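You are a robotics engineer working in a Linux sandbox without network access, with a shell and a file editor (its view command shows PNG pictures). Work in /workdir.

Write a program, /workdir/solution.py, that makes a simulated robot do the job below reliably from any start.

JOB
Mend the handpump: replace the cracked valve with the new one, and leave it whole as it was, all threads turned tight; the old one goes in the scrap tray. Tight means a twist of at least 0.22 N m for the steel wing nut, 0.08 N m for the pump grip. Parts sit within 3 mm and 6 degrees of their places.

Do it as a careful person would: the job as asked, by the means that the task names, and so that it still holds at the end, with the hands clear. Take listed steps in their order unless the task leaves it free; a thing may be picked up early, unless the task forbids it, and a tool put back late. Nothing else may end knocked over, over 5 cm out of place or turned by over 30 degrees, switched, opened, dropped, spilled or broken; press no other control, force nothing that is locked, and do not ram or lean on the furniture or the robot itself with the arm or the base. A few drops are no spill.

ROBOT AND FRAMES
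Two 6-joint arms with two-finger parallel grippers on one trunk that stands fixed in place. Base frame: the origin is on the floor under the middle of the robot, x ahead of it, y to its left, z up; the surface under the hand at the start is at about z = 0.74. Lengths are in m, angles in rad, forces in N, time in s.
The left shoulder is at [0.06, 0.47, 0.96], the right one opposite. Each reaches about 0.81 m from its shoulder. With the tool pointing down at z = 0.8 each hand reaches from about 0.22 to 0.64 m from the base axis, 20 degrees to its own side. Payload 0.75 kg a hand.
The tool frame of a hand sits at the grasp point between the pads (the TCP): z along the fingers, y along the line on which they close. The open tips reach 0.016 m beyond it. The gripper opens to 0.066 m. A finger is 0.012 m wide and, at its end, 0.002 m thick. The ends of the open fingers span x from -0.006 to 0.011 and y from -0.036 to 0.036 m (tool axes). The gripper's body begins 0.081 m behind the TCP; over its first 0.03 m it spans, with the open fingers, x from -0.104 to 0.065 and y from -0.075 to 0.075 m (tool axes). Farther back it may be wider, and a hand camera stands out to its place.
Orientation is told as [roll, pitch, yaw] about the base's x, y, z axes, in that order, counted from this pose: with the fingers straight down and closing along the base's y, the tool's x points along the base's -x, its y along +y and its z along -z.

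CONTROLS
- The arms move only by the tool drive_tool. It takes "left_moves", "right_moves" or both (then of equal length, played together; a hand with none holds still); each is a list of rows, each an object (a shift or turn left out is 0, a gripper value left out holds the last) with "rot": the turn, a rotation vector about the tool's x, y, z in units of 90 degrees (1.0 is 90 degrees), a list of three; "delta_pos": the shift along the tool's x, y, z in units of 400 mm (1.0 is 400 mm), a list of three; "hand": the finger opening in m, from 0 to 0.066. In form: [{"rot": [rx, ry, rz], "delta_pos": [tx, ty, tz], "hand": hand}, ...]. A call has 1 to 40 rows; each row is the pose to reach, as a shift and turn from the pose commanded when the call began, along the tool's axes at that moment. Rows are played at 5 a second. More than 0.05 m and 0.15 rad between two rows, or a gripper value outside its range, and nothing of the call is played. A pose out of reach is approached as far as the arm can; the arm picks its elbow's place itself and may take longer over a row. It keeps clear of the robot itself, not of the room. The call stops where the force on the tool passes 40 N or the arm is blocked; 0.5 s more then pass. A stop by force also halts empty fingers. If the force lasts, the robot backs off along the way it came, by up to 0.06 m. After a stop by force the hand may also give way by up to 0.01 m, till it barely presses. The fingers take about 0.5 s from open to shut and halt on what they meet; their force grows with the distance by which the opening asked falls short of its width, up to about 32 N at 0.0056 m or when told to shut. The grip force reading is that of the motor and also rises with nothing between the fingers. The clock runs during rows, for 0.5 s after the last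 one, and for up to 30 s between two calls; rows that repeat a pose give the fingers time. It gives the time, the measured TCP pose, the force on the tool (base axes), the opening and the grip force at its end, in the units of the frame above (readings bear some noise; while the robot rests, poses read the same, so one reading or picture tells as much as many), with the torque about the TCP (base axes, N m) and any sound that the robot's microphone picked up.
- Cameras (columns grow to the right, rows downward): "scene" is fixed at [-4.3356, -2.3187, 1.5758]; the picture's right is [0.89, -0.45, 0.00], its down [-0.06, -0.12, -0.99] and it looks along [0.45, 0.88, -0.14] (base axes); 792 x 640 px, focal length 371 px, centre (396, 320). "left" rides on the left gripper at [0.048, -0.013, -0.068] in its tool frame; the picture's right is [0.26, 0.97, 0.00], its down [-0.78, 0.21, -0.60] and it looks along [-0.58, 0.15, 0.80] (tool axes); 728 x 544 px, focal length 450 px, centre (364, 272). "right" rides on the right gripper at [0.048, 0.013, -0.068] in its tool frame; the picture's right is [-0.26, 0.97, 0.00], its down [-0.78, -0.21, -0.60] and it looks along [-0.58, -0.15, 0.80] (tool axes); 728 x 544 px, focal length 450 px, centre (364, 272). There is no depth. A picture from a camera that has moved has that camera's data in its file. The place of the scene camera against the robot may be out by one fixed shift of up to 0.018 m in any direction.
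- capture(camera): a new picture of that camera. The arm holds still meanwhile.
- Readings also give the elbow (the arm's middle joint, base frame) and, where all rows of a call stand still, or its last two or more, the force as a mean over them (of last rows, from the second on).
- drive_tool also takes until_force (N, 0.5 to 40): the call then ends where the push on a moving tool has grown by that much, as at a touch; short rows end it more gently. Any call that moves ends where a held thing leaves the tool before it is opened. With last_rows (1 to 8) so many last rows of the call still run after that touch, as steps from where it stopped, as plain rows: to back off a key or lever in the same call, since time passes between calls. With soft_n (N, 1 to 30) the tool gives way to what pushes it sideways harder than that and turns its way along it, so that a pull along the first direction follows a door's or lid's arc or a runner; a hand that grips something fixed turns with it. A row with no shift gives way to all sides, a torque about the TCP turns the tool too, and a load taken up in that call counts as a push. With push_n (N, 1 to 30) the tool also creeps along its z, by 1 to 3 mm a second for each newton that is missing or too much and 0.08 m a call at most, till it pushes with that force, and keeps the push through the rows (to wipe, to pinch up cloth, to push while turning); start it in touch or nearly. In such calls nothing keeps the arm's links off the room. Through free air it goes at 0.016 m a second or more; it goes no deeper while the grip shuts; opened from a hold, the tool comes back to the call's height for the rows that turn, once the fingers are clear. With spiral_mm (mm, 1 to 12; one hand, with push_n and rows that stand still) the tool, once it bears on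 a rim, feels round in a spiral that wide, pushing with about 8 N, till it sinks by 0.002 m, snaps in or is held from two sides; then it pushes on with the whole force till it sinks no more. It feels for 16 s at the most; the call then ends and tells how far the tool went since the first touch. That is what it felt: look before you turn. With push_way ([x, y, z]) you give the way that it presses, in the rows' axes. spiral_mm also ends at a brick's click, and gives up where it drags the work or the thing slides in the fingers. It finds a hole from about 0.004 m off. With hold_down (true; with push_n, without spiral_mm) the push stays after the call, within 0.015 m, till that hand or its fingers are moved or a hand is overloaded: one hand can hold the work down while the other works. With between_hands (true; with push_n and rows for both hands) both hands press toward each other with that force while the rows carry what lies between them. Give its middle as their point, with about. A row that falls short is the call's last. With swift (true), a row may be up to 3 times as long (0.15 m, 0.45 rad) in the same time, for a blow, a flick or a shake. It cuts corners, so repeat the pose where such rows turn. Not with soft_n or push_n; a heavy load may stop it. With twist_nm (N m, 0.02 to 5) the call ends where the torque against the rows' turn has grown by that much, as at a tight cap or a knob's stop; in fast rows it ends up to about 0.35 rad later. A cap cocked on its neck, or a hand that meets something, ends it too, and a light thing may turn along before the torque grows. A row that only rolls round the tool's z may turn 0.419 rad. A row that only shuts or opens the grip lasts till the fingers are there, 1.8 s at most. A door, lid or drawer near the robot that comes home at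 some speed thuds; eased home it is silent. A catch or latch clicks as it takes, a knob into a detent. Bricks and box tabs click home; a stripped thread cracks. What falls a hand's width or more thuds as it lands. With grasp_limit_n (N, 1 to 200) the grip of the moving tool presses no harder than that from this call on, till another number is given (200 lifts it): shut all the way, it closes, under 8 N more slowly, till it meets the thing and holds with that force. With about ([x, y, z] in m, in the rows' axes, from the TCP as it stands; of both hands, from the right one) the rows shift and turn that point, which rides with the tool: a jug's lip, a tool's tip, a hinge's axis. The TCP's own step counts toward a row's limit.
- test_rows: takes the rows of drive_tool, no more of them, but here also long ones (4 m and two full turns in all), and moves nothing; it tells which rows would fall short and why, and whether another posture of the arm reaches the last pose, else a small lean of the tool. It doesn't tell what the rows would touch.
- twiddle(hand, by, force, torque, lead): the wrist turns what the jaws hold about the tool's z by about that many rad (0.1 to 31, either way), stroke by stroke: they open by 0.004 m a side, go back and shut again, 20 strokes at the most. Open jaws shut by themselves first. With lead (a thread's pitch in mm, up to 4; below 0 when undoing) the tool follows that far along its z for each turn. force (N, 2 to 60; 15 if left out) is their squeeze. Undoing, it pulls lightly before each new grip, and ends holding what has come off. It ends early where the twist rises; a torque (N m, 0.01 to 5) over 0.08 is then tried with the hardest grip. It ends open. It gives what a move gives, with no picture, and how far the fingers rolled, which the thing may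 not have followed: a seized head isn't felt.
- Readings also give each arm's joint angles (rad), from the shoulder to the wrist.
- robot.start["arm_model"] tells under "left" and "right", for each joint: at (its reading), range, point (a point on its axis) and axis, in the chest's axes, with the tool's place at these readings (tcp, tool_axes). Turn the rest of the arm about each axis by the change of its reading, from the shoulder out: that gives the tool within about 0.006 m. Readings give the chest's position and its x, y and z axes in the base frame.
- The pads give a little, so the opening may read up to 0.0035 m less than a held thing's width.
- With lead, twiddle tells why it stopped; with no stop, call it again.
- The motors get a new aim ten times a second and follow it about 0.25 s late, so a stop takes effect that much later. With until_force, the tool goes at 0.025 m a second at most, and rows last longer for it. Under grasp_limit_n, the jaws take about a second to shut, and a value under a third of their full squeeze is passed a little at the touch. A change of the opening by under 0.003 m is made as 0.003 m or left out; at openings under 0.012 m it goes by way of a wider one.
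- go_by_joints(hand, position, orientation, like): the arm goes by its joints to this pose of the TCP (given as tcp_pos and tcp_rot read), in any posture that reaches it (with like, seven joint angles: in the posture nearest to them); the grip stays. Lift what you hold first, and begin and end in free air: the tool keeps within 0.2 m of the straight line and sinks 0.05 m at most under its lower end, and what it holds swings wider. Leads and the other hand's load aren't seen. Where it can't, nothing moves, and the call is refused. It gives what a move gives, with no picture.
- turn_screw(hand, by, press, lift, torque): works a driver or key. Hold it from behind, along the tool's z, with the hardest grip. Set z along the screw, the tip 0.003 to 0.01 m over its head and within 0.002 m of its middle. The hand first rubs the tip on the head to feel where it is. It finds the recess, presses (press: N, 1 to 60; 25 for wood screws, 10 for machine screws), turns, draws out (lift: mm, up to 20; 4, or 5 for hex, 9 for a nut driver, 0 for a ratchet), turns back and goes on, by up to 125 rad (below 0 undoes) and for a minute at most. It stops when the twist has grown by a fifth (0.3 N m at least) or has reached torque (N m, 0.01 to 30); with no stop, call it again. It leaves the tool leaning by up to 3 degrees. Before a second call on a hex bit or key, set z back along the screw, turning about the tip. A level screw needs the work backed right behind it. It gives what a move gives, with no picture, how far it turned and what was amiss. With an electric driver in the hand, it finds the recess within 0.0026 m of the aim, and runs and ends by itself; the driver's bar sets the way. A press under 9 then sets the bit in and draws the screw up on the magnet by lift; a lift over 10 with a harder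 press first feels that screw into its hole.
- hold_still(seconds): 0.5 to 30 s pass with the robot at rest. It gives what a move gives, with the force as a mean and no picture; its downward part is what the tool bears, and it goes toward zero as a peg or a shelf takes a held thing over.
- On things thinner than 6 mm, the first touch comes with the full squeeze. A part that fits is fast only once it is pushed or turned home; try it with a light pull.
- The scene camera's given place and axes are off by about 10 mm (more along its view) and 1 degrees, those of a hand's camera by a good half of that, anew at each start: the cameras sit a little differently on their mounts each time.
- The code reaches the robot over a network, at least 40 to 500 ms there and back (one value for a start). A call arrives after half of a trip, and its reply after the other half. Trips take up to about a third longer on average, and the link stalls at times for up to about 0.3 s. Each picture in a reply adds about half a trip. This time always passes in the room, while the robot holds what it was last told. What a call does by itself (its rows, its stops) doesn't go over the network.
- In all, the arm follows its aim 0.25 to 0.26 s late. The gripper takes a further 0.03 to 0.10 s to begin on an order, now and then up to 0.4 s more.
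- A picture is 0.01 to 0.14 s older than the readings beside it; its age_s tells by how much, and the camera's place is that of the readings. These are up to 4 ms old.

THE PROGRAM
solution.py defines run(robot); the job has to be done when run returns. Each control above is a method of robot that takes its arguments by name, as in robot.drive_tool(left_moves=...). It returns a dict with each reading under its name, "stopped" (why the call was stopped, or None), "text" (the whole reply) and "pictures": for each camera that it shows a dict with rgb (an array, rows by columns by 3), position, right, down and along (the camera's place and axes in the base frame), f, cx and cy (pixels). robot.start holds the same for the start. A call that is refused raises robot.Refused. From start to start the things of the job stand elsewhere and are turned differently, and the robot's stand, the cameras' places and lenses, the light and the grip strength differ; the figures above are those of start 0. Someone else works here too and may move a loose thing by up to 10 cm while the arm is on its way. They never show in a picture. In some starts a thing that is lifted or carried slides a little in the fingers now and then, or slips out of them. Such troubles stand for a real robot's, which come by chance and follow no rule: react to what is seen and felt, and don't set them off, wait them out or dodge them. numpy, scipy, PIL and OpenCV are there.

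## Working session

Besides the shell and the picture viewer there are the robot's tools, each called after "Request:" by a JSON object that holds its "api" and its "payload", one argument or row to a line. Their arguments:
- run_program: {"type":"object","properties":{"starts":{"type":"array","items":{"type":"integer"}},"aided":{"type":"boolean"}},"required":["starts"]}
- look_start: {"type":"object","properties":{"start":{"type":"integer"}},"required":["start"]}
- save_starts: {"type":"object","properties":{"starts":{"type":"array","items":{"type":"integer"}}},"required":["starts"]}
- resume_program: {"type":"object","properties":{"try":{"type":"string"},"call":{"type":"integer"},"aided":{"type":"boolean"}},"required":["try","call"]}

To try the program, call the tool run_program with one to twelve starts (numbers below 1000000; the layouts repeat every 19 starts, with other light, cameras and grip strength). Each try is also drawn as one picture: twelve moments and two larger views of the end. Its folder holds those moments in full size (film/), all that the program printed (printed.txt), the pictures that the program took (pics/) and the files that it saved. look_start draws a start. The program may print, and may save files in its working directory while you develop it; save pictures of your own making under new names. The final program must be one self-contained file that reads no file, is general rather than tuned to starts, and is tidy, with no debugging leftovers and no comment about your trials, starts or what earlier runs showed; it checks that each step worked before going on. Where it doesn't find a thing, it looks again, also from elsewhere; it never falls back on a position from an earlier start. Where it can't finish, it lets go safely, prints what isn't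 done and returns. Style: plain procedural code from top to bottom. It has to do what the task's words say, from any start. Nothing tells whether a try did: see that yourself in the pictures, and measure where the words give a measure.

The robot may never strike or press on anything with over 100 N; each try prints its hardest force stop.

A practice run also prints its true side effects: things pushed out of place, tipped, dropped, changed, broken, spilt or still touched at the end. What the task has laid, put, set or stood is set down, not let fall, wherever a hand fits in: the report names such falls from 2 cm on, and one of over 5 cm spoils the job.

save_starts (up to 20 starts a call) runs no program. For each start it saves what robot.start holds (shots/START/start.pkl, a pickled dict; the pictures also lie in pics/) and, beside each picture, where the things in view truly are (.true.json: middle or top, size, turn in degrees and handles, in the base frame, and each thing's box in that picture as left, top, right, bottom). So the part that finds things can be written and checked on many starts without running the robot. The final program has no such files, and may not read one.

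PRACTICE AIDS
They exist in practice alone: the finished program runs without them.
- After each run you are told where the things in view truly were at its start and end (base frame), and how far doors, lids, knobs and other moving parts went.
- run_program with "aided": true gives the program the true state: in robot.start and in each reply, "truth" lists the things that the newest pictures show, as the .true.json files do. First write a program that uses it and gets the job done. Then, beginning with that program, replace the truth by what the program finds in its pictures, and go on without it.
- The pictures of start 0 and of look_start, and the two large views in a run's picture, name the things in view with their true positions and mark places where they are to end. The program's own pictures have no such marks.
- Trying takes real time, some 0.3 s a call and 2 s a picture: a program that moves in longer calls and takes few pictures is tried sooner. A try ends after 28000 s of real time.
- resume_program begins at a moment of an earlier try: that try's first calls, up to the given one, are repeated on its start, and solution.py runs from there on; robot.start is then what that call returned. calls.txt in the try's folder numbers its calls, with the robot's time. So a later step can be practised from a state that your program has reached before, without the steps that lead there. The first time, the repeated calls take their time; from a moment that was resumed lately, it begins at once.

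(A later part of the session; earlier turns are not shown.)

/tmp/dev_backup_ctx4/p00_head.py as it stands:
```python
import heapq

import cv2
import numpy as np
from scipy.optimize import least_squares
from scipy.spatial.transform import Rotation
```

```bash
cd /workdir/dev; cat p25_parts.py p60_things.py p65_carry.py
```

```text
# ---------------------------------------------------------------- the parts
# The pump's frame: origin on the bench under the barrel, z up, the spout towards -x.

BENCH_HEIGHT = 0.74
ROD_Y = 0.06
ROD_TOP = 0.174
COVER_TOP = 0.162
SEAT_FLOOR, SEAT_RIM = 0.035, 0.045
BENCH = [block((-1.5, -1.5, -0.02), (1.5, 1.5, 0), "wood", edges=HIDES)]
FLANGE = np.array([(0.0475, 0), (0.0156, 0.0776), (-0.0156, 0.0776), (-0.0475, 0), (-0.0156, -0.0776), (0.0156, -0.0776)])
BASE = [
    block((-0.0593, -0.0994, 0), (0.0593, 0.0994, 0.0157), "board"),
    block((-0.0105, -0.1214, 0), (0.0105, 0.1214, 0.0045), "steel"),
    prism(rounded(FLANGE, [0.0457, 0.0104, 0.0104] * 2), 0.0168, 0.0339, "blue"),
    prism(rounded(FLANGE - 0.0011 * unit(FLANGE), [0.0457, 0.0104, 0.0104] * 2), 0.0157, SEAT_FLOOR, "blue"),
    drum((0.03, 0, 0.025), (0.095, 0, 0.025), 0.008, "brass", edges=HIDES),
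    post(0, SEAT_FLOOR, SEAT_RIM, 0.024, "brass", bore=0.021, edges=CREASES),
    post(0, SEAT_FLOOR, SEAT_RIM - 0.0002, 0.0212, "black", bore=0.0208, edges=HIDES),  # its inner wall lies in shade
    post(0, SEAT_FLOOR, SEAT_FLOOR + 0.0002, 0.0118, "black"),
    post(ROD_Y, SEAT_FLOOR, ROD_TOP, 0.0037, "steel"),
    post(-ROD_Y, SEAT_FLOOR, ROD_TOP, 0.0037, "steel"),
]
BARREL = [post(0, SEAT_FLOOR, 0.125, 0.0292, "white")]
HEAD = [
    post(0, 0.1179, 0.1532, 0.0337, "blue"),
    post(ROD_Y, 0.129, 0.1532, 0.0107, "blue"),
    post(-ROD_Y, 0.129, 0.1532, 0.0107, "blue"),
    block((-0.0053, -ROD_Y, 0.1292), (0.0053, ROD_Y, 0.1532), "blue"),
]
SPOUT = [drum((-0.0621, 0, 0.139), (-0.03, 0, 0.139), 0.00875, "blue"),
         drum((-0.0621, 0, 0.139), (-0.074, 0, 0.1272), 0.00875, "blue")]
COVER = [
    block((-0.0217, -0.074, 0.1532), (0.0217, 0.074, COVER_TOP), "blue"),
    prism([(0.0336, -0.013), (0.0336, 0.013), (0.0217, 0.026), (-0.0217, 0.026), (-0.0336, 0.013),
           (-0.0336, -0.013), (-0.0217, -0.026), (0.0217, -0.026)], 0.1532, COVER_TOP, "blue"),
    post(0, COVER_TOP, 0.174, 0.0107, "brass"),
    post(ROD_Y, 0.161, COVER_TOP + 0.0001, 0.0053, "black"),
    post(-ROD_Y, 0.161, COVER_TOP + 0.0001, 0.0053, "black"),
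]
PLUNGER = [
    post(0, COVER_TOP, 0.2, 0.0046, "steel"),
    post(0, 0.192, 0.21, 0.0087, "brass"),
    drum((-0.0421, 0, 0.214), (0.0421, 0, 0.214), 0.0109, "red"),
]

# The loose parts have their origin in the middle of their underside. A nut's wings lie along y.
WING_PLANE = pose(axes=np.array([[0.0, 0, 1], [1, 0, 0], [0, 1, 0]]))
WING = np.array([(0.007, 0.0011), (0.019, 0.0051), (0.0213, 0.0175), (0.0191, 0.0206), (0.0111, 0.02), (0.0069, 0.0105)])
NUT = [post(0, 0, 0.0115, 0.0089, "chrome", edges=CREASES), post(0, 0.011, 0.0116, 0.0043, "black"),
       prism(WING, -0.002, 0.002, "chrome", WING_PLANE, CREASES),
       prism(WING[::-1] * [-1, 1], -0.002, 0.002, "chrome", WING_PLANE, CREASES)]
STEM = post(0, 0.0056, 0.0218, 0.0069, "brass", edges=CREASES)
OLD_VALVE = [post(0, 0, 0.0036, 0.0203, "black"), post(0, 0.0048, 0.0056, 0.0119, "brass"), STEM]
NEW_VALVE = [post(0, 0, 0.0036, 0.0203, "leather"), post(0, 0.0036, 0.0056, 0.0119, "brass"), STEM]
CAGE = [post(0, 0, 0.005, 0.0195, "brass", edges=HIDES), post(0, 0.005, 0.009, 0.024, "brass"),
        post(0, 0.009, 0.025, 0.02, "brass", edges=HIDES), post(0, 0.025, 0.0272, 0.024, "brass"),
        post(0, 0.0272, 0.029, 0.0222, "brass", edges=CREASES)]
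RIM = np.array([(0.065, -0.042), (0.065, 0.042), (0.058, 0.049), (-0.058, 0.049),
                (-0.065, 0.042), (-0.065, -0.042), (-0.058, -0.049), (0.058, -0.049)])
TRAY_FLOOR = 0.004
TRAY = [prism(0.97 * RIM, 0, TRAY_FLOOR, "steel", edges=HIDES)] + [  # the outside of its walls mirrors the bench
    wall for a, b in zip(RIM, np.roll(RIM, -1, axis=0))
    for wall in (prism([a, b, 0.96 * b, 0.96 * a], TRAY_FLOOR, 0.029, "steel"),
                 prism([1.005 * a, 1.005 * b, 0.97 * b, 0.97 * a], 0, 0.0285, "wood", edges=HIDES))]

SHAPES = {"base": BASE, "barrel": BARREL + HEAD + SPOUT, "cover": COVER, "grip": PLUNGER, "left nut": NUT, "right nut": NUT,
          "cage": CAGE, "old valve": OLD_VALVE, "new valve": NEW_VALVE, "tray": TRAY}
NUTS = ("left nut", "right nut")
STACKED = ("barrel", "cover", "grip")
HOMES = {name: np.array(place, float) for name, place in {  # where the parts sit in the whole pump
    "base": (0, 0, 0), "barrel": (0, 0, 0), "cover": (0, 0, 0), "grip": (0, 0, 0),
    "left nut": (0, ROD_Y, COVER_TOP), "right nut": (0, -ROD_Y, COVER_TOP),
    "old valve": (0, 0, SEAT_FLOOR), "new valve": (0, 0, SEAT_FLOOR), "cage": (0, 0, 0.04)}.items()}
NUT_GRIP = dict(height=0.0035, opening=0.03, width=0.0163)  # the fingertips' height, and the gap before and after
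VALVE_GRIP = dict(height=0.01, opening=0.028, width=0.0126)
GRIPS = {"left nut": NUT_GRIP, "right nut": NUT_GRIP, "old valve": VALVE_GRIP, "new valve": VALVE_GRIP,
         "cage": dict(height=0.016, opening=0.062, width=0.047)}

FINGER_END = 0.0165
TIPS = np.array([0.003, 0.0, FINGER_END])


def finger_piece(gap, side, near, far, edges=OUTLINE):
    """The stretch of a finger between two distances from its end, in the tool's frame."""
    def section(back):
        xs = (-0.0019 - 0.36 * back, 0.008 + 0.199 * back)
        ys = sorted([side * (gap / 2 + 0.1 * back), side * (gap / 2 + 0.0017 + 0.448 * back)])
        return [(xs[i], ys[j], FINGER_END - back) for i, j in ((0, 0), (1, 0), (1, 1), (0, 1))]

    return frustum(section(far), section(near), "black", edges=edges)


def fingers(gap):
    """Both fingers as the hand's camera sees them."""
    solids = []
    for side in (-1, 1):
        solids += [finger_piece(gap, side, 0.0, 0.052), finger_piece(gap, side, 0.052, 0.09, edges=HIDES),
                   drum((0.015, side * (gap / 2 + 0.005), -0.056), (0.015, side * (gap / 2 + 0.032), -0.056),
                        0.019, "black", edges=HIDES)]
    return solids


# ---------------------------------------------------------------- finding things

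STANDING = [0.004, 0.004, 0.1, 0.004, 0.004, 0.0005]  # how far a fit may turn and shift a thing that stands level
IN_FINGERS = [0.08, 0.08, 0.05, 0.003, 0.003, 0.002]
ANY_WAY = [0.1, 0.1, 0.1, 0.005, 0.005, 0.005]


def refit(arm, view, name, at, spread, reaches=(10, 5, 3), without=()):
    """Fit a thing that is about at this pose. Returns its pose and the share of its edges that match."""
    solids, behind = arm["things"][name]["solids"], scenery(arm, view, [name, *without])
    pivot = apply(at, arm["things"][name]["skin"].mean(0))
    motion, share, count, _ = fit(view, moved(solids, at), view["camera"], pivot, spread, reaches, behind, 3.0)
    miss = tint_miss(view, moved(solids, motion @ at), view["camera"], behind)
    note("refit", name, round(share, 2), count, round(float(miss), 2), (motion @ at)[:3, 3] * 1000, "yaw", np.degrees(yaw_of(motion @ at)).round(1), "moved", (motion @ at - at)[:3, 3] * 1000, np.degrees(turn_vector(motion[:3, :3])))  #dev
    return motion @ at, share * (count > 45 and miss < 0.25)


def best_fit(arm, view, name, guesses, spread, reaches=(10, 5, 3), least=0.6, without=()):
    """Note where a thing is, if it fits the picture from one of the guesses. Tells whether it does."""
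    at, share = None, 0.0
    for guess in guesses:
        if share < 0.75:
            at, share = max((at, share), refit(arm, view, name, guess, spread, reaches, without), key=lambda r: r[1])
    if share >= least:
        note_place(arm["things"][name], at)
    return share >= least


def open_bench(arm, view, without):
    """The pixels that no known thing takes up."""
    cells = stuff_map(view, scenery(arm, view, without), view["camera"], 8) == STUFFS.index("wood")
    cells = cv2.erode(cells.astype(np.uint8), np.ones((2, 2), np.uint8))
    return cv2.resize(cells, tuple(int(n) for n in view["size"]), interpolation=cv2.INTER_NEAREST)


def tray_guesses(arm, view):
    """Poses of grey patches on the bench that have the size of the tray."""
    usable = open_bench(arm, view, ["tray"])
    tint = view["tint"][..., 0]
    grey = (tint > np.percentile(tint[usable > 0], 30) + 0.11) & (usable > 0)
    cell, corner = 0.002, view["camera"][:3, 3] * [1, 1, 0] + [-0.6, -0.6, 0.02]
    grid = corner + cell * np.dstack(np.meshgrid(np.arange(600), np.arange(600)) + (np.zeros((600, 600)),))
    plan = cv2.remap(grey.astype(np.uint8), project(view, view["camera"], grid).clip(-9, 9999).astype(np.float32), None,
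                     cv2.INTER_NEAREST)
    plan = cv2.morphologyEx(cv2.morphologyEx(plan, cv2.MORPH_OPEN, np.ones((3, 3))), cv2.MORPH_CLOSE, np.ones((7, 7)))
    guesses = []
    for outline in cv2.findContours(plan, cv2.RETR_EXTERNAL, cv2.CHAIN_APPROX_SIMPLE)[0]:
        middle, sides, angle = cv2.minAreaRect(outline)
        if 0.085 < cell * min(sides) < 0.15 and 0.11 < cell * max(sides) < 0.18:
            guesses += [spun(np.radians(angle + more), [*(corner[:2] + cell * np.array(middle)), 0]) @ pose([x, y, 0])
                        for x, y in 0.015 * np.array([(0, 0), (1, 0), (-1, 0), (0, 1), (0, -1)]) for more in (0, 90)]
    return guesses


def spot(arm, view, name, middle, radius):
    """Look for a thing that stands on the bench within this far of a place. Tells whether it is found."""
    thing = arm["things"][name]
    known = [] if thing["at"] is None else [spun(yaw_of(thing["at"]), thing["at"][:3, 3] * [1, 1, 0])]
    spread = STANDING[:5] + [arm["height_doubt"]]
    if best_fit(arm, view, name, known, spread, least=0.68):
        return True
    if name == "tray":
        return best_fit(arm, view, name, tray_guesses(arm, view), np.multiply(spread, [1, 1, 1, 3, 3, 1]), (16, 10, 5, 3), 0.65)
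    yaws = np.radians(np.arange(0, 180, 12)) if name in NUTS else [yaw_of(known[0]) if known else 0.0]
    guesses = likely_places(view, thing["solids"], view["camera"], [spun(yaw) for yaw in yaws], np.asarray(middle), radius,
                            open_bench(arm, view, [name]))
    return best_fit(arm, view, name, guesses, spread, (6, 4, 3), least=0.62)


def bench_places(arm):
    """Places from which the arm can search its part of the bench."""
    left = np.sign(arm["shoulder"][1])
    places = [(0.36, 0.0), (0.56, -0.12), (0.56, 0.12), (0.35, 0.22 * left), (0.56, 0.36 * left), (0.35, 0.45 * left)]
    return [apply(arm["base"], [x, y, BENCH_HEIGHT]) * [1, 1, 0] for x, y in places if y > WORK_AREA[1] + 0.1]


def find(arm, name):
    """Find a thing on the bench: round about where it was, then with both arms all over the bench."""
    thing = arm["things"][name]
    plan = [] if thing["at"] is None else [(arm, thing["at"][:3, 3] * [1, 1, 0], swing) for swing in (0.0, 0.9, -0.9)]
    for swing in (0.0, 0.8, -0.8):
        plan += [(one, place, swing) for one in (arm, arm["other"]) for place in bench_places(one)]
    for looker, place, swing in plan:
        make_way(looker["other"])
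        view = look_at(looker, place, 0.28, -0.15, swing)
        if view and spot(looker, view, name, place, 0.2):
            return
        if view:
            thing["at"] = None
    raise Trouble(f"the {name} is not to be found")


def on_bench(thing):
    return thing["at"] is None or thing["at"][2, 3] < 0.012


def see_on_rod(arm, view, name):
    """Note a nut's height and turn on its rod. Tells whether it is there."""
    thing = arm["things"][name]
    spread = [0.01, 0.01, 0.2, 0.0007, 0.0007, 0.001]
    known = [] if on_bench(thing) else [spun(yaw_of(thing["at"]), [*HOMES[name][:2], thing["at"][2, 3]])]
    if best_fit(arm, view, name, known, spread, least=0.68):
        return True
    rests = [spun(yaw, (COVER_TOP + height) * UP) for yaw in np.radians(np.arange(0, 180, 12)) for height in (0.001, 0.006)]
    guesses = likely_places(view, thing["solids"], view["camera"], rests, HOMES[name], 0.001, 1.0)
    return best_fit(arm, view, name, known + guesses, spread, (6, 4, 3), least=0.5)


def see_in_pump(arm, view, name):
    """Note how a part sits in the pump. Tells whether it is there."""
    sight_pump(arm, view, without=[name])
    if name in NUTS:
        return see_on_rod(arm, view, name)
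    home = spun(yaw_of(arm["things"][name]["at"]), HOMES[name])
    cocked = [about(HOMES[name] + 0.018 * way, 0.25 * np.cross(way, -UP), -0.002 * way) @ home
              for way in (turn(angle * UP)[:, 0] for angle in np.arange(6) * np.pi / 3)]
    at, share = refit(arm, view, name, home, [0.02, 0.02, 0.01, 0.002, 0.002, 0.001])
    if share < 0.65 and best_fit(arm, view, name, cocked + [above(home, 0.007)], ANY_WAY, least=max(share + 0.2, 0.62)):
        return True
    if share > 0.45:
        arm["things"][name]["at"] = at
    return share > 0.45


def find_in_pump(arm, name):
    """Look whether a part is in the pump."""
    make_way(arm["other"])
    for swing in (0.0, 0.6, -0.6):
        view = look_at(arm, HOMES[name], 0.2, 0.0, swing)
        if view and see_in_pump(arm, view, name):
            return True
    return False


# ---------------------------------------------------------------- carrying the small parts

LEANS = np.radians([0, 7, 14, 21, 28, 35, 42])
HOVER = 0.045
NUDGES = 0.001 * np.array([(0, 0, 0), (0, 0, 0), (1, 0, 0), (-1, 0, 0), (0, 1, 0), (0, -1, 0),
                           (1.5, 1.5, 0), (-1.5, -1.5, 0), (1.5, -1.5, 0), (-1.5, 1.5, 0)])


def grasps_of(name, lean):
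    """The hand's poses, in a part's own frame, from which it can be taken with this lean."""
    azimuths = [90, -90, 70, -70, 110, -110] if name in NUTS else np.arange(-180, 180, 10)
    height = GRIPS[name]["height"] + 0.004 * np.sin(lean)
    return [tips_at(height * UP, tool_axes(np.radians(azimuth), lean)) for azimuth in azimuths]


def awkwardness(arm, hand):
    """A cost for leaning the hand and for turning it away from the arm's own direction."""
    return np.arccos(np.clip(-hand[2, 2], -1, 1)) + 0.1 * abs(wrap(heading(-hand[:3, 0]) - bearing(arm, hand[:3, 3])))


def way_to_take(arm, name, at, leans):
    """The best way to take a part at a pose: (cost, [hand, hand above it]), or None. Leans come with their costs."""
    last = arm["things"][name].get("grasp")
    options = [(cost + awkwardness(arm, at @ grasp) + (0 if last is None else 0.3 * (apart(grasp, last)[1] > 0.1))
                + (abs(grasp[1, 1]) if name in NUTS else 0), [at @ grasp, above(at @ grasp, HOVER)])
               for lean, cost in leans.items() for grasp in grasps_of(name, lean)]
    return best_of(arm, options, GRIPS[name]["opening"], [name])


def leans_for(arm, name, place):
    """The leans with which a part can be set down at a place, with their costs."""
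    leans = {}
    for lean in LEANS:
        turns = np.radians([0, 45, 90, 135]) if name in NUTS else [0.0]
        ways = [way_to_take(arm, name, spun(yaw, place), {lean: 0.0}) for yaw in turns]
        if any(ways):
            leans[lean] = min(way[0] for way in ways if way) - lean
    return leans


def take(arm, name, leans):
    """Pick a part up, after a last look at it from close by."""
    thing = arm["things"][name]
    make_way(arm["other"])
    for _ in range(3):
        way = way_to_take(arm, name, thing["at"], leans)
        if way is None:
            raise Slipped(f"the {arm['side']} hand cannot get at the {name}")
        grasp, before = inverse(thing["at"]) @ way[1][0], thing["at"]
        go(arm, way[1][1], GRIPS[name]["opening"])
        view = look(arm)
        if not (spot(arm, view, name, before[:3, 3], 0.05) if on_bench(thing) else see_in_pump(arm, view, name)):
            raise Slipped(f"the {name} is not where it was")
        hand = (thing["at"] if name in NUTS else pose(thing["at"][:3, 3], before[:3, :3])) @ grasp
        if (np.array(apart(hand, way[1][0])) < (0.008, 0.2)).all() and joints_for(arm, above(hand, 0.035)) is not None:
            break
    else:
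        raise Slipped(f"the {name} does not keep its place")
    glide(arm, hand, 0.003, glide(arm, above(hand, 0.008), 0.01))
    set_grip(arm, 0.0)
    if abs(arm["gap"] - GRIPS[name]["width"]) > 0.004:
        set_grip(arm, GRIPS[name]["opening"], 1)
        glide(arm, above(hand, HOVER), 0.012)
        raise Slipped(f"the fingers missed the {name}")
    count_as_held(arm, [name])
    thing["grasp"], thing["in_hand"][1, 3] = grasp, inverse(grasp)[1, 3]
    glide(arm, above(hand, 0.03), 0.008)


def see_in_hand(arm, view, name):
    """Measure how a part sits in the fingers."""
    at = place_of(arm["things"][name])
    guesses = [at] + [about(hand_at(arm)[:3, 3], way * 0.25 * hand_at(arm)[:3, 1]) @ at for way in (-1, 1)]
    return best_fit(arm, view, name, guesses, IN_FINGERS, (16, 8, 4, 3), least=0.5)


def way_to_put(arm, name, place, height=HOVER):
    """The best pose for a held part, upright at a place, or None."""
    thing = arm["things"][name]
    options = []
    for yaw in np.radians(np.arange(-180, 180, 10)):
        hand = spun(yaw, place) @ inverse(thing["in_hand"])
        cost = awkwardness(arm, hand) + (abs(yaw) if name == "cage" and place[2] > SEAT_FLOOR else 0)
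        options.append((cost, [above(hand, min(height, 0.02)), above(hand, HOVER)], spun(yaw, place)))
    way = best_of(arm, options, arm["gap"] + 0.012, ["new valve"] if name == "cage" else [])
    return None if way is None else way[2]


def bring_over(arm, name, place, height):
    """Carry a held part, upright, to a height above a place. Returns the pose that it is to have there."""
    at = way_to_put(arm, name, place, height)
    if at is None:
        raise Slipped(f"the {name} cannot be put there as it is held")
    go(arm, above(at @ inverse(arm["things"][name]["in_hand"]), height))
    return at


def let_go(arm, name):
    count_as_let_go(arm)
    set_grip(arm, GRIPS[name]["opening"])
    glide(arm, above(hand_at(arm), HOVER), 0.012)


def lower(arm, name, at):
    """Stand a held part at a pose that it hangs over."""
    thing = arm["things"][name]
    hand = at @ inverse(thing["in_hand"])
    glide(arm, above(hand, -0.001), 0.003, glide(arm, above(hand, 0.008), 0.01))
    let_go(arm, name)
    thing["at"] = spun(yaw_of(thing["at"]), [*thing["at"][:2, 3], at[2, 3]])


def set_down(arm, name, place):
    """Stand a held part on the bench, and see that it stands."""
    at = bring_over(arm, name, place, HOVER)
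    see_in_hand(arm, look(arm), name)
    lower(arm, name, at)
    if not spot(arm, look(arm), name, place, 0.05):
        raise Slipped(f"the {name} does not stand where it was put")


def fit_in(arm, name, place, rim):
    """Lower a held part into its narrow place in the pump. Where it misses, it stays `rim` higher and is tried again."""
    thing = arm["things"][name]
    at = bring_over(arm, name, place, rim + (0.018 if name == "cage" else 0.013))
    for nudge in NUDGES:
        view = look(arm)
        sight_pump(arm, view)
        see_in_hand(arm, view, name)
        hand = pose(nudge) @ at @ inverse(thing["in_hand"])
        lead = home_in(arm, above(hand, rim + 0.003), 0.008)
        glide(arm, above(hand, rim - 0.0055), 0.002, lead, above(hand, rim + 0.003))
        if name in NUTS:
            see_in_hand(arm, look(arm), name)
        miss = place_of(thing)[:3, 3] - place
        note("in", name, miss * 1000)  #dev
        if miss[2] < rim - 0.0025 and np.hypot(*miss[:2]) < (0.0018 if name in NUTS else 0.003):
            if rim > 0.006:
                glide(arm, above(hand, -0.0005), 0.003, lead, above(hand, rim - 0.0055))
            let_go(arm, name)
            thing["at"] = at
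            return
        glide(arm, above(hand, rim + 0.013), 0.005)
    glide(arm, above(hand, HOVER), 0.008)
    set_down(arm, name, free_place([arm], name))
    raise Slipped(f"the {name} does not go into its place")


def free_place(arms, name):
    """A place on the bench that is clear of all things and in easy reach: before the pump, or between two arms."""
    arm = arms[0]
    wanted = np.array([-0.165, 0.07]) if len(arms) == 1 else apply(arm["base"], [0.32, 0.0, BENCH_HEIGHT])[:2]
    cloud = np.vstack([apply(place_of(thing), thing["skin"])[::5, :2] for other, thing in arm["things"].items()
                       if other != name and place_of(thing) is not None])
    steps = np.arange(-0.25, 0.251, 0.01)
    shifts = sorted(np.dstack(np.meshgrid(steps, steps)).reshape(-1, 2), key=np.linalg.norm)
    for farthest in (0.56, 0.6, 0.65):
        for place in np.c_[wanted + shifts, np.zeros(len(shifts))]:
            world = apply(inverse(arm["base"]), place)
            reaches = [np.linalg.norm((world - one["shoulder"])[:2]) for one in arms]
            in_the_way = np.linalg.norm(place) < 0.165 or (place[1] > 0.09 and place[0] > -0.16)
            if (world[0] > 0.3 and 0.23 < min(reaches) and max(reaches) < farthest and not in_the_way
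                    and np.linalg.norm(cloud - place[:2], axis=1).min() > 0.055):
                return place
    raise Trouble(f"there is no room on the bench for the {name}")


def fetch(arm, name, place):
    """Get a part into the hand so that it can be put at a place; by way of the bench, where need be."""
    thing = arm["things"][name]
    if thing["holder"] is arm and way_to_put(arm, name, place) is not None:
        return
    leans = leans_for(arm, name, place)
    for one in (arm, arm["other"]):
        may_take = not thing["holder"] and (on_bench(thing) or one["side"] == "left")
        if may_take and one is arm and way_to_take(arm, name, thing["at"], leans):
            break
        if may_take or thing["holder"] is one:
            between = free_place([arm] if one is arm and arm["side"] == "left" else [arm, arm["other"]], name)
            leans_between = leans_for(one, name, between)
            if may_take and way_to_take(one, name, thing["at"], leans_between):
                take(one, name, leans_between)
            if thing["holder"] is one:
                set_down(one, name, between)
                break
    take(arm, name, leans)
```

```bash
cd /workdir/dev; cat p00_head.py p10_math.py p20_solids.py p30_fit.py
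```

```text
import heapq
import itertools

import cv2
import numpy as np
from scipy.optimize import least_squares
from scipy.spatial.transform import Rotation

# ---------------------------------------------------------------- poses

UP = np.array([0.0, 0.0, 1.0])
FINGERS_DOWN = np.diag([-1.0, 1.0, -1.0])


def turn(vector):
    return cv2.Rodrigues(np.array(vector, float))[0]


def turn_vector(matrix):
    return Rotation.from_matrix(matrix).as_rotvec()


def pose(place=(0, 0, 0), axes=None):
    out = np.eye(4)
    out[:3, 3] = place
    if axes is not None:
        out[:3, :3] = axes
    return out


def inverse(frame):
    return pose(-frame[:3, :3].T @ frame[:3, 3], frame[:3, :3].T)


def apply(frame, points):
    return np.asarray(points, float) @ frame[:3, :3].T + frame[:3, 3]


def about(pivot, vector, shift=(0, 0, 0)):
    """The motion that turns round a pivot and then shifts."""
    axes = turn(vector)
    pivot = np.asarray(pivot, float)
    return pose(pivot - axes @ pivot + shift, axes)


def unit(vector):
    vector = np.asarray(vector, float)
    return vector / np.maximum(np.linalg.norm(vector, axis=-1, keepdims=True), 1e-12)


def wrap(angle, period=2 * np.pi):
    return (angle + period / 2) % period - period / 2


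def heading(vector):
    return np.arctan2(vector[1], vector[0])


def spun(angle, place=(0, 0, 0)):
    return pose(place, turn([0, 0, angle]))


def above(frame, height):
    return pose(height * UP) @ frame


def yaw_of(frame):
    return heading(frame[:3, 0])


def tilt_of(frame):
    return np.arccos(np.clip(frame[2, 2], -1, 1))


# ---------------------------------------------------------------- shapes and how they look

TINTS = {  # (blue minus red, green excess), both as shares of the brightness
    "blue": (0.30, 0.0), "wood": (-0.27, 0.02), "board": (-0.27, 0.02), "steel": (0.0, 0.0), "chrome": (0.0, 0.0),
    "white": (-0.08, 0.0), "brass": (-0.36, 0.08), "red": (-0.45, -0.17),
    "leather": (-0.34, -0.03), "black": (-0.03, 0.0), "room": (-0.10, 0.02),
}
STUFFS = list(TINTS)
TINT_TABLE = np.array(list(TINTS.values()))
CLEAR_TINT = 0.14  # stuffs that differ by less are told apart by their brightness
HIDES, OUTLINE, CREASES = 0, 1, 2  # which of a solid's edges are looked for in pictures


def frustum(low, high, stuff, frame=None, edges=OUTLINE):
    """The convex solid between two level outlines (anticlockwise, corner for corner)."""
    low, high = np.array(low, float), np.array(high, float)
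    low_next, high_next = np.roll(low, -1, axis=0), np.roll(high, -1, axis=0)
    out = unit(np.cross(low_next - low, high - low))
    return dict(normals=np.vstack([out, UP, -UP]), offsets=np.r_[(out * low).sum(1), high[0, 2], -low[0, 2]],
                starts=np.vstack([low, high, low]), ends=np.vstack([low_next, high_next, high]),
                stuff=STUFFS.index(stuff), frame=np.eye(4) if frame is None else frame, edges=edges)


def prism(outline, low, high, stuff, frame=None, edges=OUTLINE):
    return frustum([(x, y, low) for x, y in outline], [(x, y, high) for x, y in outline], stuff, frame, edges)


def block(low, high, stuff, frame=None, edges=OUTLINE):
    outline = [(low[0], low[1]), (high[0], low[1]), (high[0], high[1]), (low[0], high[1])]
    return prism(outline, low[2], high[2], stuff, frame, edges)


def drum(start, end, radius, stuff, bore=0.0, edges=OUTLINE):
    """A cylinder, or a tube, between two points."""
    start, end = np.array(start, float), np.array(end, float)
    z = unit(end - start)
    x = unit(np.cross([0.0, 1.0, 0.0] if abs(z[1]) < 0.9 else [1.0, 0.0, 0.0], z))
    return dict(radius=radius, bore=bore, length=np.linalg.norm(end - start), stuff=STUFFS.index(stuff),
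                frame=pose(start, np.c_[x, np.cross(z, x), z]), edges=edges)


def post(y, low, high, radius, stuff, bore=0.0, edges=OUTLINE):
    return drum((0, y, low), (0, y, high), radius, stuff, bore, edges)


def rounded(corners, radii):
    """An outline with its corners rounded off."""
    corners = np.array(corners, float)
    out = []
    for i, (corner, radius) in enumerate(zip(corners, np.broadcast_to(radii, len(corners)))):
        back, on = unit(corners[i - 1] - corner), unit(corners[(i + 1) % len(corners)] - corner)
        half = np.arccos(back @ on) / 2
        centre = corner + unit(back + on) * radius / np.sin(half)
        first = heading(corner + back * radius / np.tan(half) - centre)
        for angle in first + np.linspace(0, np.pi - 2 * half, 4):
            out.append(centre + radius * np.array([np.cos(angle), np.sin(angle)]))
    return out


def moved(solids, frame, edges=CREASES):
    """The same solids in another place."""
    return [dict(solid, frame=frame @ solid["frame"], edges=min(solid["edges"], edges)) for solid in solids]


def span_in_circle(origin, rays, radius):
    a = np.maximum(rays[:, 0] ** 2 + rays[:, 1] ** 2, 1e-12)
    b = rays[:, :2] @ origin[:2]
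    root = b * b - a * (origin[:2] @ origin[:2] - radius ** 2)
    half = np.sqrt(np.maximum(root, 0))
    return np.where(root > 0, (-b - half) / a, np.inf), np.where(root > 0, (-b + half) / a, -np.inf)


def cast(solids, eye, rays):
    """For each ray from the eye: how far it goes, and which solid stops it (-1 for none)."""
    depth, index = np.full(len(rays), np.inf), np.full(len(rays), -1)
    for i, solid in enumerate(solids):
        origin = apply(inverse(solid["frame"]), eye)
        local = rays @ solid["frame"][:3, :3]
        if "radius" in solid:
            along = np.where(np.abs(local[:, 2]) < 1e-9, 1e-9, local[:, 2])
            one, two = -origin[2] / along, (solid["length"] - origin[2]) / along
            enter, leave = span_in_circle(origin, local, solid["radius"])
            enter, leave = np.maximum(enter, np.minimum(one, two)), np.minimum(leave, np.maximum(one, two))
            if solid["bore"]:
                hole_in, hole_out = span_in_circle(origin, local, solid["bore"])
                enter = np.where((hole_in <= enter) & (enter < hole_out), hole_out, enter)
        else:
            rate = local @ solid["normals"].T
            reach = (solid["offsets"] - solid["normals"] @ origin) / np.where(np.abs(rate) < 1e-9, 1e-9, rate)
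            enter = np.where(rate < 0, reach, -np.inf).max(1)
            leave = np.where(rate < 0, np.inf, reach).min(1)
        hit = (enter < leave) & (enter > 0) & (enter < depth)
        depth[hit], index[hit] = enter[hit], i
    return depth, index


def facing(solids, index, points):
    """The normals at points that lie on the solids given by index."""
    normals = np.zeros_like(points)
    for i in np.unique(index[index >= 0]):
        solid, here = solids[i], index == i
        local = apply(inverse(solid["frame"]), points[here])
        if "radius" in solid:
            on_end = np.minimum(local[:, 2:], solid["length"] - local[:, 2:]) < 1e-6
            local = np.where(on_end, np.sign(local[:, 2:] - 1e-5) * UP, unit(local * [1, 1, 0]))
        else:
            local = solid["normals"][(local @ solid["normals"].T - solid["offsets"]).argmax(1)]
        normals[here] = local @ solid["frame"][:3, :3].T
    return normals


def outline_points(solid, eye, pitch):
    """Points along a solid's edges and contours as seen from the eye, with their directions."""
    origin = apply(inverse(solid["frame"]), eye)
    points, tangents = [], []
    if "radius" in solid:
        starts, ends = [], []
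        for radius in (solid["radius"], solid["bore"]):
            if radius:
                angle = np.linspace(0, 2 * np.pi, max(12, int(2 * np.pi * radius / pitch)), endpoint=False)
                ring = np.c_[np.cos(angle), np.sin(angle), 0 * angle]
                for z in (0.0, solid["length"]):
                    points.append(radius * ring + z * UP)
                    tangents.append(np.cross(UP, ring))
        away = np.hypot(origin[0], origin[1])
        if away > solid["radius"]:
            for angle in heading(origin) + np.array([-1, 1]) * np.arccos(solid["radius"] / away):
                starts.append(solid["radius"] * np.array([np.cos(angle), np.sin(angle), 0]))
                ends.append(starts[-1] + solid["length"] * UP)
    else:
        starts, ends = solid["starts"], solid["ends"]
    for start, end in zip(starts, ends):
        count = max(1, int(np.linalg.norm(end - start) / pitch))
        points.append(start + (np.arange(count)[:, None] + 0.5) / count * (end - start))
        tangents.append(np.tile(unit(end - start), (count, 1)))
    return apply(solid["frame"], np.vstack(points)), np.vstack(tangents) @ solid["frame"][:3, :3].T


def skin(solids, pitch=0.006):
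    """Points all over the solids."""
    points = []
    for solid in solids:
        if "radius" in solid:
            angle = np.linspace(0, 2 * np.pi, 6 + int(2 * np.pi * solid["radius"] / pitch), endpoint=False)
            low = solid["radius"] * np.c_[np.cos(angle), np.sin(angle), 0 * angle]
            high = low + solid["length"] * UP
        else:
            starts, ends = np.split(solid["starts"], 3), np.split(solid["ends"], 3)
            counts = 1 + (np.linalg.norm(ends[0] - starts[0], axis=1) / pitch).astype(int)
            low, high = (np.vstack([np.linspace(a, b, n, endpoint=False) for a, b, n in zip(starts[i], ends[i], counts)])
                         for i in (0, 1))
        middle = high.mean(0)
        rings = 0 if solid.get("bore") else 1 + int(np.linalg.norm(high - middle, axis=1).min() / pitch)
        layers = [np.linspace(low, high, 2 + int(np.linalg.norm(high[0] - low[0]) / pitch)),
                  np.linspace(middle + 0 * high, high, rings, endpoint=False)]
        points.append(apply(solid["frame"], np.vstack([layer.reshape(-1, 3) for layer in layers])))
    return np.vstack(points)


def distance_to(solids, points):
    """About how far the nearest of the points is from the solids (below zero inside one)."""
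    least = 1.0
    for solid in solids if len(points) else []:
        local = apply(inverse(solid["frame"]), points)
        if "radius" in solid:
            away = np.maximum(np.hypot(local[:, 0], local[:, 1]) - solid["radius"],
                              np.maximum(-local[:, 2], local[:, 2] - solid["length"]))
        else:
            away = (solid["normals"] @ local.T - solid["offsets"][:, None]).max(0)
        least = min(least, away.min())
    return least


# ---------------------------------------------------------------- fitting shapes to a picture

def prepare(picture):
    """A picture with the layers that the edge search works on."""
    rgb = np.asarray(picture["rgb"], np.float32)
    soft = cv2.GaussianBlur(rgb, (0, 0), 1.0)
    total = soft.sum(2) + 24
    tint = np.dstack([(soft[..., 2] - soft[..., 0]) / total,
                      (soft[..., 1] - (soft[..., 0] + soft[..., 2]) / 2) / total, np.log(total)])
    return dict(rgb=cv2.GaussianBlur(rgb, (0, 0), 0.6), tint=tint, f=float(picture["f"]),
                centre=np.array([picture["cx"], picture["cy"]], float) - 0.5,
                size=np.array(rgb.shape[1::-1]))


def project(view, camera, points):
    local = apply(inverse(camera), points)
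    return view["centre"] + view["f"] * local[..., :2] / np.maximum(local[..., 2:], 1e-4)


def rays_through(view, camera, pixels):
    pixels = np.asarray(pixels, float).reshape(-1, 2)
    return unit(np.c_[(pixels - view["centre"]) / view["f"], np.ones(len(pixels))]) @ camera[:3, :3].T


def stuff_along(solids, eye, rays):
    """The stuff that each ray meets first, with its distance and its solid."""
    depth, index = cast(solids, eye, rays)
    return np.array([solid["stuff"] for solid in solids] + [STUFFS.index("room")])[index], depth, index


def visible_edges(view, solids, camera, spacing):
    """Edge points in view that part two stuffs, or two faces of one, with the stuff on either side."""
    eye = camera[:3, 3]
    shown = [solid for solid in solids if solid["edges"]]
    found = [outline_points(solid, eye, spacing * max(np.linalg.norm(solid["frame"][:3, 3] - eye), 0.05) / view["f"])
             for solid in shown]
    points, tangents = np.vstack([f[0] for f in found]), np.vstack([f[1] for f in found])
    creased = np.repeat([solid["edges"] == CREASES for solid in shown], [len(f[0]) for f in found])
    pixels = project(view, camera, points)
    normals = unit(project(view, camera, points + 1e-4 * tangents) - pixels)[:, ::-1] * [1, -1]
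    keep = ((pixels > 4) & (pixels < view["size"] - 5)).all(1) & ((points - eye) @ camera[:3, 2] > 0.02)
    keep[keep] = cast(solids, eye, unit(points[keep] - eye))[0] > np.linalg.norm(points[keep] - eye, axis=1) - 0.0008
    points, pixels, normals, creased = points[keep], pixels[keep], normals[keep], creased[keep]
    rays = rays_through(view, camera, np.vstack([pixels + step * normals for step in (-2.5, -0.6, 0.6, 2.5)]))
    stuffs, depth, index = stuff_along(solids, eye, rays)
    stuffs, faces = stuffs.reshape(4, -1), facing(solids, index, eye + np.minimum(depth, 9)[:, None] * rays).reshape(4, -1, 3)
    alike = (faces[1:] * faces[:-1]).sum(2)
    creased &= (alike[0] > 0.7) & (alike[1] < 0.5) & (alike[2] > 0.7)
    keep = (stuffs[0] == stuffs[1]) & (stuffs[2] == stuffs[3]) & ((stuffs[1] != stuffs[2]) | creased)
    chrome = stuffs[1:3] == STUFFS.index("chrome")
    mirroring = chrome & (faces[1:3, :, 2] < 0.3)  # upright chrome takes on the colour of what lies round it
    keep &= ~mirroring.any(0) | (chrome & ~mirroring).any(0)
    return points[keep], pixels[keep], normals[keep], stuffs[1, keep], stuffs[2, keep]


def profiles(layer, pixels, normals, steps):
    """A layer's values across each edge point, averaged a little along the edge."""
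    total = 0
    for aside in (-1.5, 0.0, 1.5):
        spots = (pixels + aside * normals[:, ::-1] * [1, -1])[:, None] + steps[None, :, None] * normals[:, None]
        total = total + cv2.remap(layer, spots.astype(np.float32), None, cv2.INTER_LINEAR,
                                  borderMode=cv2.BORDER_REPLICATE)
    return total / 3


def search_edges(view, pixels, normals, before, after, reach):
    """How far along its normal each edge lies in the picture, and how clear it is (0 to 1)."""
    steps = np.arange(-reach - 2, reach + 2.1, 1.0)
    tint = profiles(view["tint"], pixels, normals, steps)
    change = tint[:, 4:] - tint[:, :-4]
    wanted = TINT_TABLE[after] - TINT_TABLE[before]
    size = np.linalg.norm(wanted, axis=1, keepdims=True)
    by_tint = (change[..., :2] * unit(wanted)[:, None]).sum(2) / np.maximum(0.6 * size, 0.05)
    by_light = np.abs(change[..., 2]) / 0.35
    score = np.where(size > CLEAR_TINT, by_tint, 0.6 * by_light + 0.5 * np.clip(by_tint, -1, 1) * (size > 0.04))
    darker = 1.0 * (before == STUFFS.index("black")) - (after == STUFFS.index("black"))
    score = np.where(darker[:, None] != 0, darker[:, None] * change[..., 2] / 0.6, score)
    peak = np.ones(score.shape, bool)
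    peak[:, 1:-1] = (score[:, 1:-1] >= score[:, :-2]) & (score[:, 1:-1] >= score[:, 2:])
    rank = np.minimum(score, 1.0) * peak * (1 - 0.5 * np.abs(steps[2:-2]) / (reach + 1))
    best = rank.argmax(1)
    offset, clear = steps[2:-2][best], np.clip(score[np.arange(len(best)), best], 0, 1)
    fine = np.arange(-3.0, 3.1, 0.5)
    colour = profiles(view["rgb"], pixels + offset[:, None] * normals, normals, fine)
    slope = ((colour[:, 2:] - colour[:, :-2]) ** 2).sum(2) ** 2 + 1e-6
    offset = offset + (slope * fine[1:-1]).sum(1) / slope.sum(1)
    return offset, np.where(clear > 0.25, clear, 0.0)


def fit(view, solids, camera, pivot, spread, reaches=(10, 5, 3), behind=(), spacing=5.0):
    """Move the solids till their edges lie on the picture's.

    The solids and the camera are given in one frame. The solids may turn round the pivot and
    shift, by about `spread` (three turns, three shifts); those in `behind` stay where they are.
    Returns the motion, the share of edge points that match, their number and the covariance.
    """
    pivot = np.asarray(pivot, float)
    prior = 1 / np.asarray(spread, float) ** 2
    state, share, count, information = np.zeros(6), 0.0, 0, np.diag(prior)
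    fixed = moved(behind, np.eye(4), edges=HIDES)
    for reach in reaches:
        motion = about(pivot, state[:3], state[3:])
        points, pixels, normals, before, after = visible_edges(
            view, moved(solids, motion) + fixed, camera, spacing * (1.6 if reach > 6 else 1.0))
        if len(points) < 8:
            return motion, 0.0, 0, np.diag(1 / prior)
        offset, clear = search_edges(view, pixels, normals, before, after, reach)
        goal = (pixels * normals).sum(1) + offset
        points = apply(inverse(motion), points)
        for width in np.maximum(reach * np.array([1.0, 0.7, 0.5, 0.35, 0.25, 0.2]), 0.7):
            now = apply(about(pivot, state[:3], state[3:]), points)
            local = apply(inverse(camera), now)
            miss = goal - (project(view, camera, now) * normals).sum(1)
            rate = view["f"] / local[:, 2:] * np.c_[normals, -(normals * local[:, :2]).sum(1) / local[:, 2]]
            rate = rate @ camera[:3, :3].T
            jacobian = np.c_[np.cross(now - pivot - state[3:], rate), rate]
            weight = clear / (1 + (miss / width) ** 2) ** 2 / max(width, 1.5) ** 2
            information = (jacobian.T * weight) @ jacobian + np.diag(prior)
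            state = state + np.linalg.solve(information, jacobian.T @ (weight * miss) - prior * state)
        good = (clear > 0) & (np.abs(miss) < 1.5)
        plain = np.linalg.norm(TINT_TABLE[after] - TINT_TABLE[before], axis=1) > CLEAR_TINT
        share, count = np.average(good, weights=np.where(plain, 1.0, 0.5)), int(good.sum())
    return about(pivot, state[:3], state[3:]), share, count, np.linalg.inv(information)


def stuff_map(view, solids, camera, cell):
    """The stuff that the solids show in each square cell of the picture."""
    columns, rows = view["size"] // cell
    grid = np.dstack(np.meshgrid(np.arange(columns), np.arange(rows)))
    rays = rays_through(view, camera, (grid + 0.5) * cell - 0.5)
    return stuff_along(solids, camera[:3, 3], rays)[0].reshape(rows, columns)


def edge_maps(view, usable):
    """For eight directions, how clear an edge across that direction lies near each pixel."""
    light = cv2.GaussianBlur(np.log(view["rgb"] + 12), (0, 0), 0.9)
    dx, dy = cv2.Sobel(light, cv2.CV_32F, 1, 0) / 8, cv2.Sobel(light, cv2.CV_32F, 0, 1) / 8
    xx, xy, yy = (dx * dx).sum(2), (dx * dy).sum(2), (dy * dy).sum(2)
    strength = np.clip((np.sqrt(np.hypot(xx - yy, 2 * xy)) - 0.012) / 0.03, 0, 1) * usable
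    way = np.arctan2(2 * xy, xx - yy) / 2
    maps = np.array([cv2.dilate((strength * np.clip(1.5 - 2.6 * np.abs(wrap(way - k * np.pi / 8, np.pi)), 0, 1))
                                .astype(np.float32), np.ones((4, 4), np.uint8)) for k in range(8)])
    return maps - 0.4 * maps.mean(0)


def way_of(normals):
    return np.round(np.arctan2(normals[:, 1], normals[:, 0]) * 8 / np.pi).astype(int) % 8


def likely_places(view, solids, camera, rests, middle, radius, usable):
    """Poses near the middle, level shifts of the given rests, at which the picture shows the solids' edges."""
    maps, found = edge_maps(view, usable), []
    distance = np.linalg.norm(camera[:3, 3] - [*middle[:2], rests[0][2, 3]])
    patch = min(0.2 * distance, 2 * radius)
    fine = np.linspace(-patch / 2, patch / 2, 2 + int(patch * view["f"] / distance / 3.5))
    shifts = np.c_[np.dstack(np.meshgrid(fine, fine)).reshape(-1, 2), np.zeros(len(fine) ** 2)]
    coarse = patch * np.arange(-np.ceil(radius / patch - 0.5), np.ceil(radius / patch - 0.5) + 1)
    for centre in np.dstack(np.meshgrid(middle[0] + coarse, middle[1] + coarse)).reshape(-1, 2):
        pixel = project(view, camera, [*centre, rests[0][2, 3]])
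        if np.linalg.norm(centre - middle[:2]) > radius + patch / 2 or (pixel < 0).any() or (pixel > view["size"]).any():
            continue
        for rest in rests:
            at = pose([*centre, 0]) @ rest
            points, _, normals, _, _ = visible_edges(view, moved(solids, at) + BENCH, camera, 5.0)
            if len(points) < 20:
                continue
            some = np.linspace(0, len(points) - 1, min(len(points), 70)).astype(int)
            pixels = np.clip(project(view, camera, points[some] + shifts[:, None]) + 1, 0, view["size"] - 1).astype(int)
            scores = maps[way_of(normals[some]), pixels[..., 1], pixels[..., 0]].mean(1)
            found.append((scores.max(), pose(shifts[scores.argmax()]) @ at))
    places = []
    for score, at in sorted(found, key=lambda item: -item[0]):
        if score > 0.2 and all(apart(at, other)[0] > 0.008 or apart(at, other)[1] > 0.5 for _, other in places):
            places.append((score, at))
    note("likely", [(round(float(s), 2), np.round(a[:2, 3], 3)) for s, a in places[:4]])  #dev
    return [at for _, at in places[:4]]


def tint_miss(view, solids, camera, behind):
    """How far the colours in the picture are from those of the solids, at the worst."""
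    pixels = project(view, camera, skin(solids, 0.004))
    pixels = pixels[((pixels > 0) & (pixels < view["size"] - 1)).all(1)]
    stuffs, _, index = stuff_along(solids + behind, camera[:3, 3], rays_through(view, camera, pixels))
    tints = view["tint"][pixels[:, 1].astype(int), pixels[:, 0].astype(int), 0]
    misses = [0.0]
    for stuff in set(stuffs[index < len(solids)]):
        here = (stuffs == stuff) & (index < len(solids))
        if here.mean() > 0.15:
            misses.append(abs(np.median(tints[here]) - TINT_TABLE[stuff, 0]))
    return max(misses)
```

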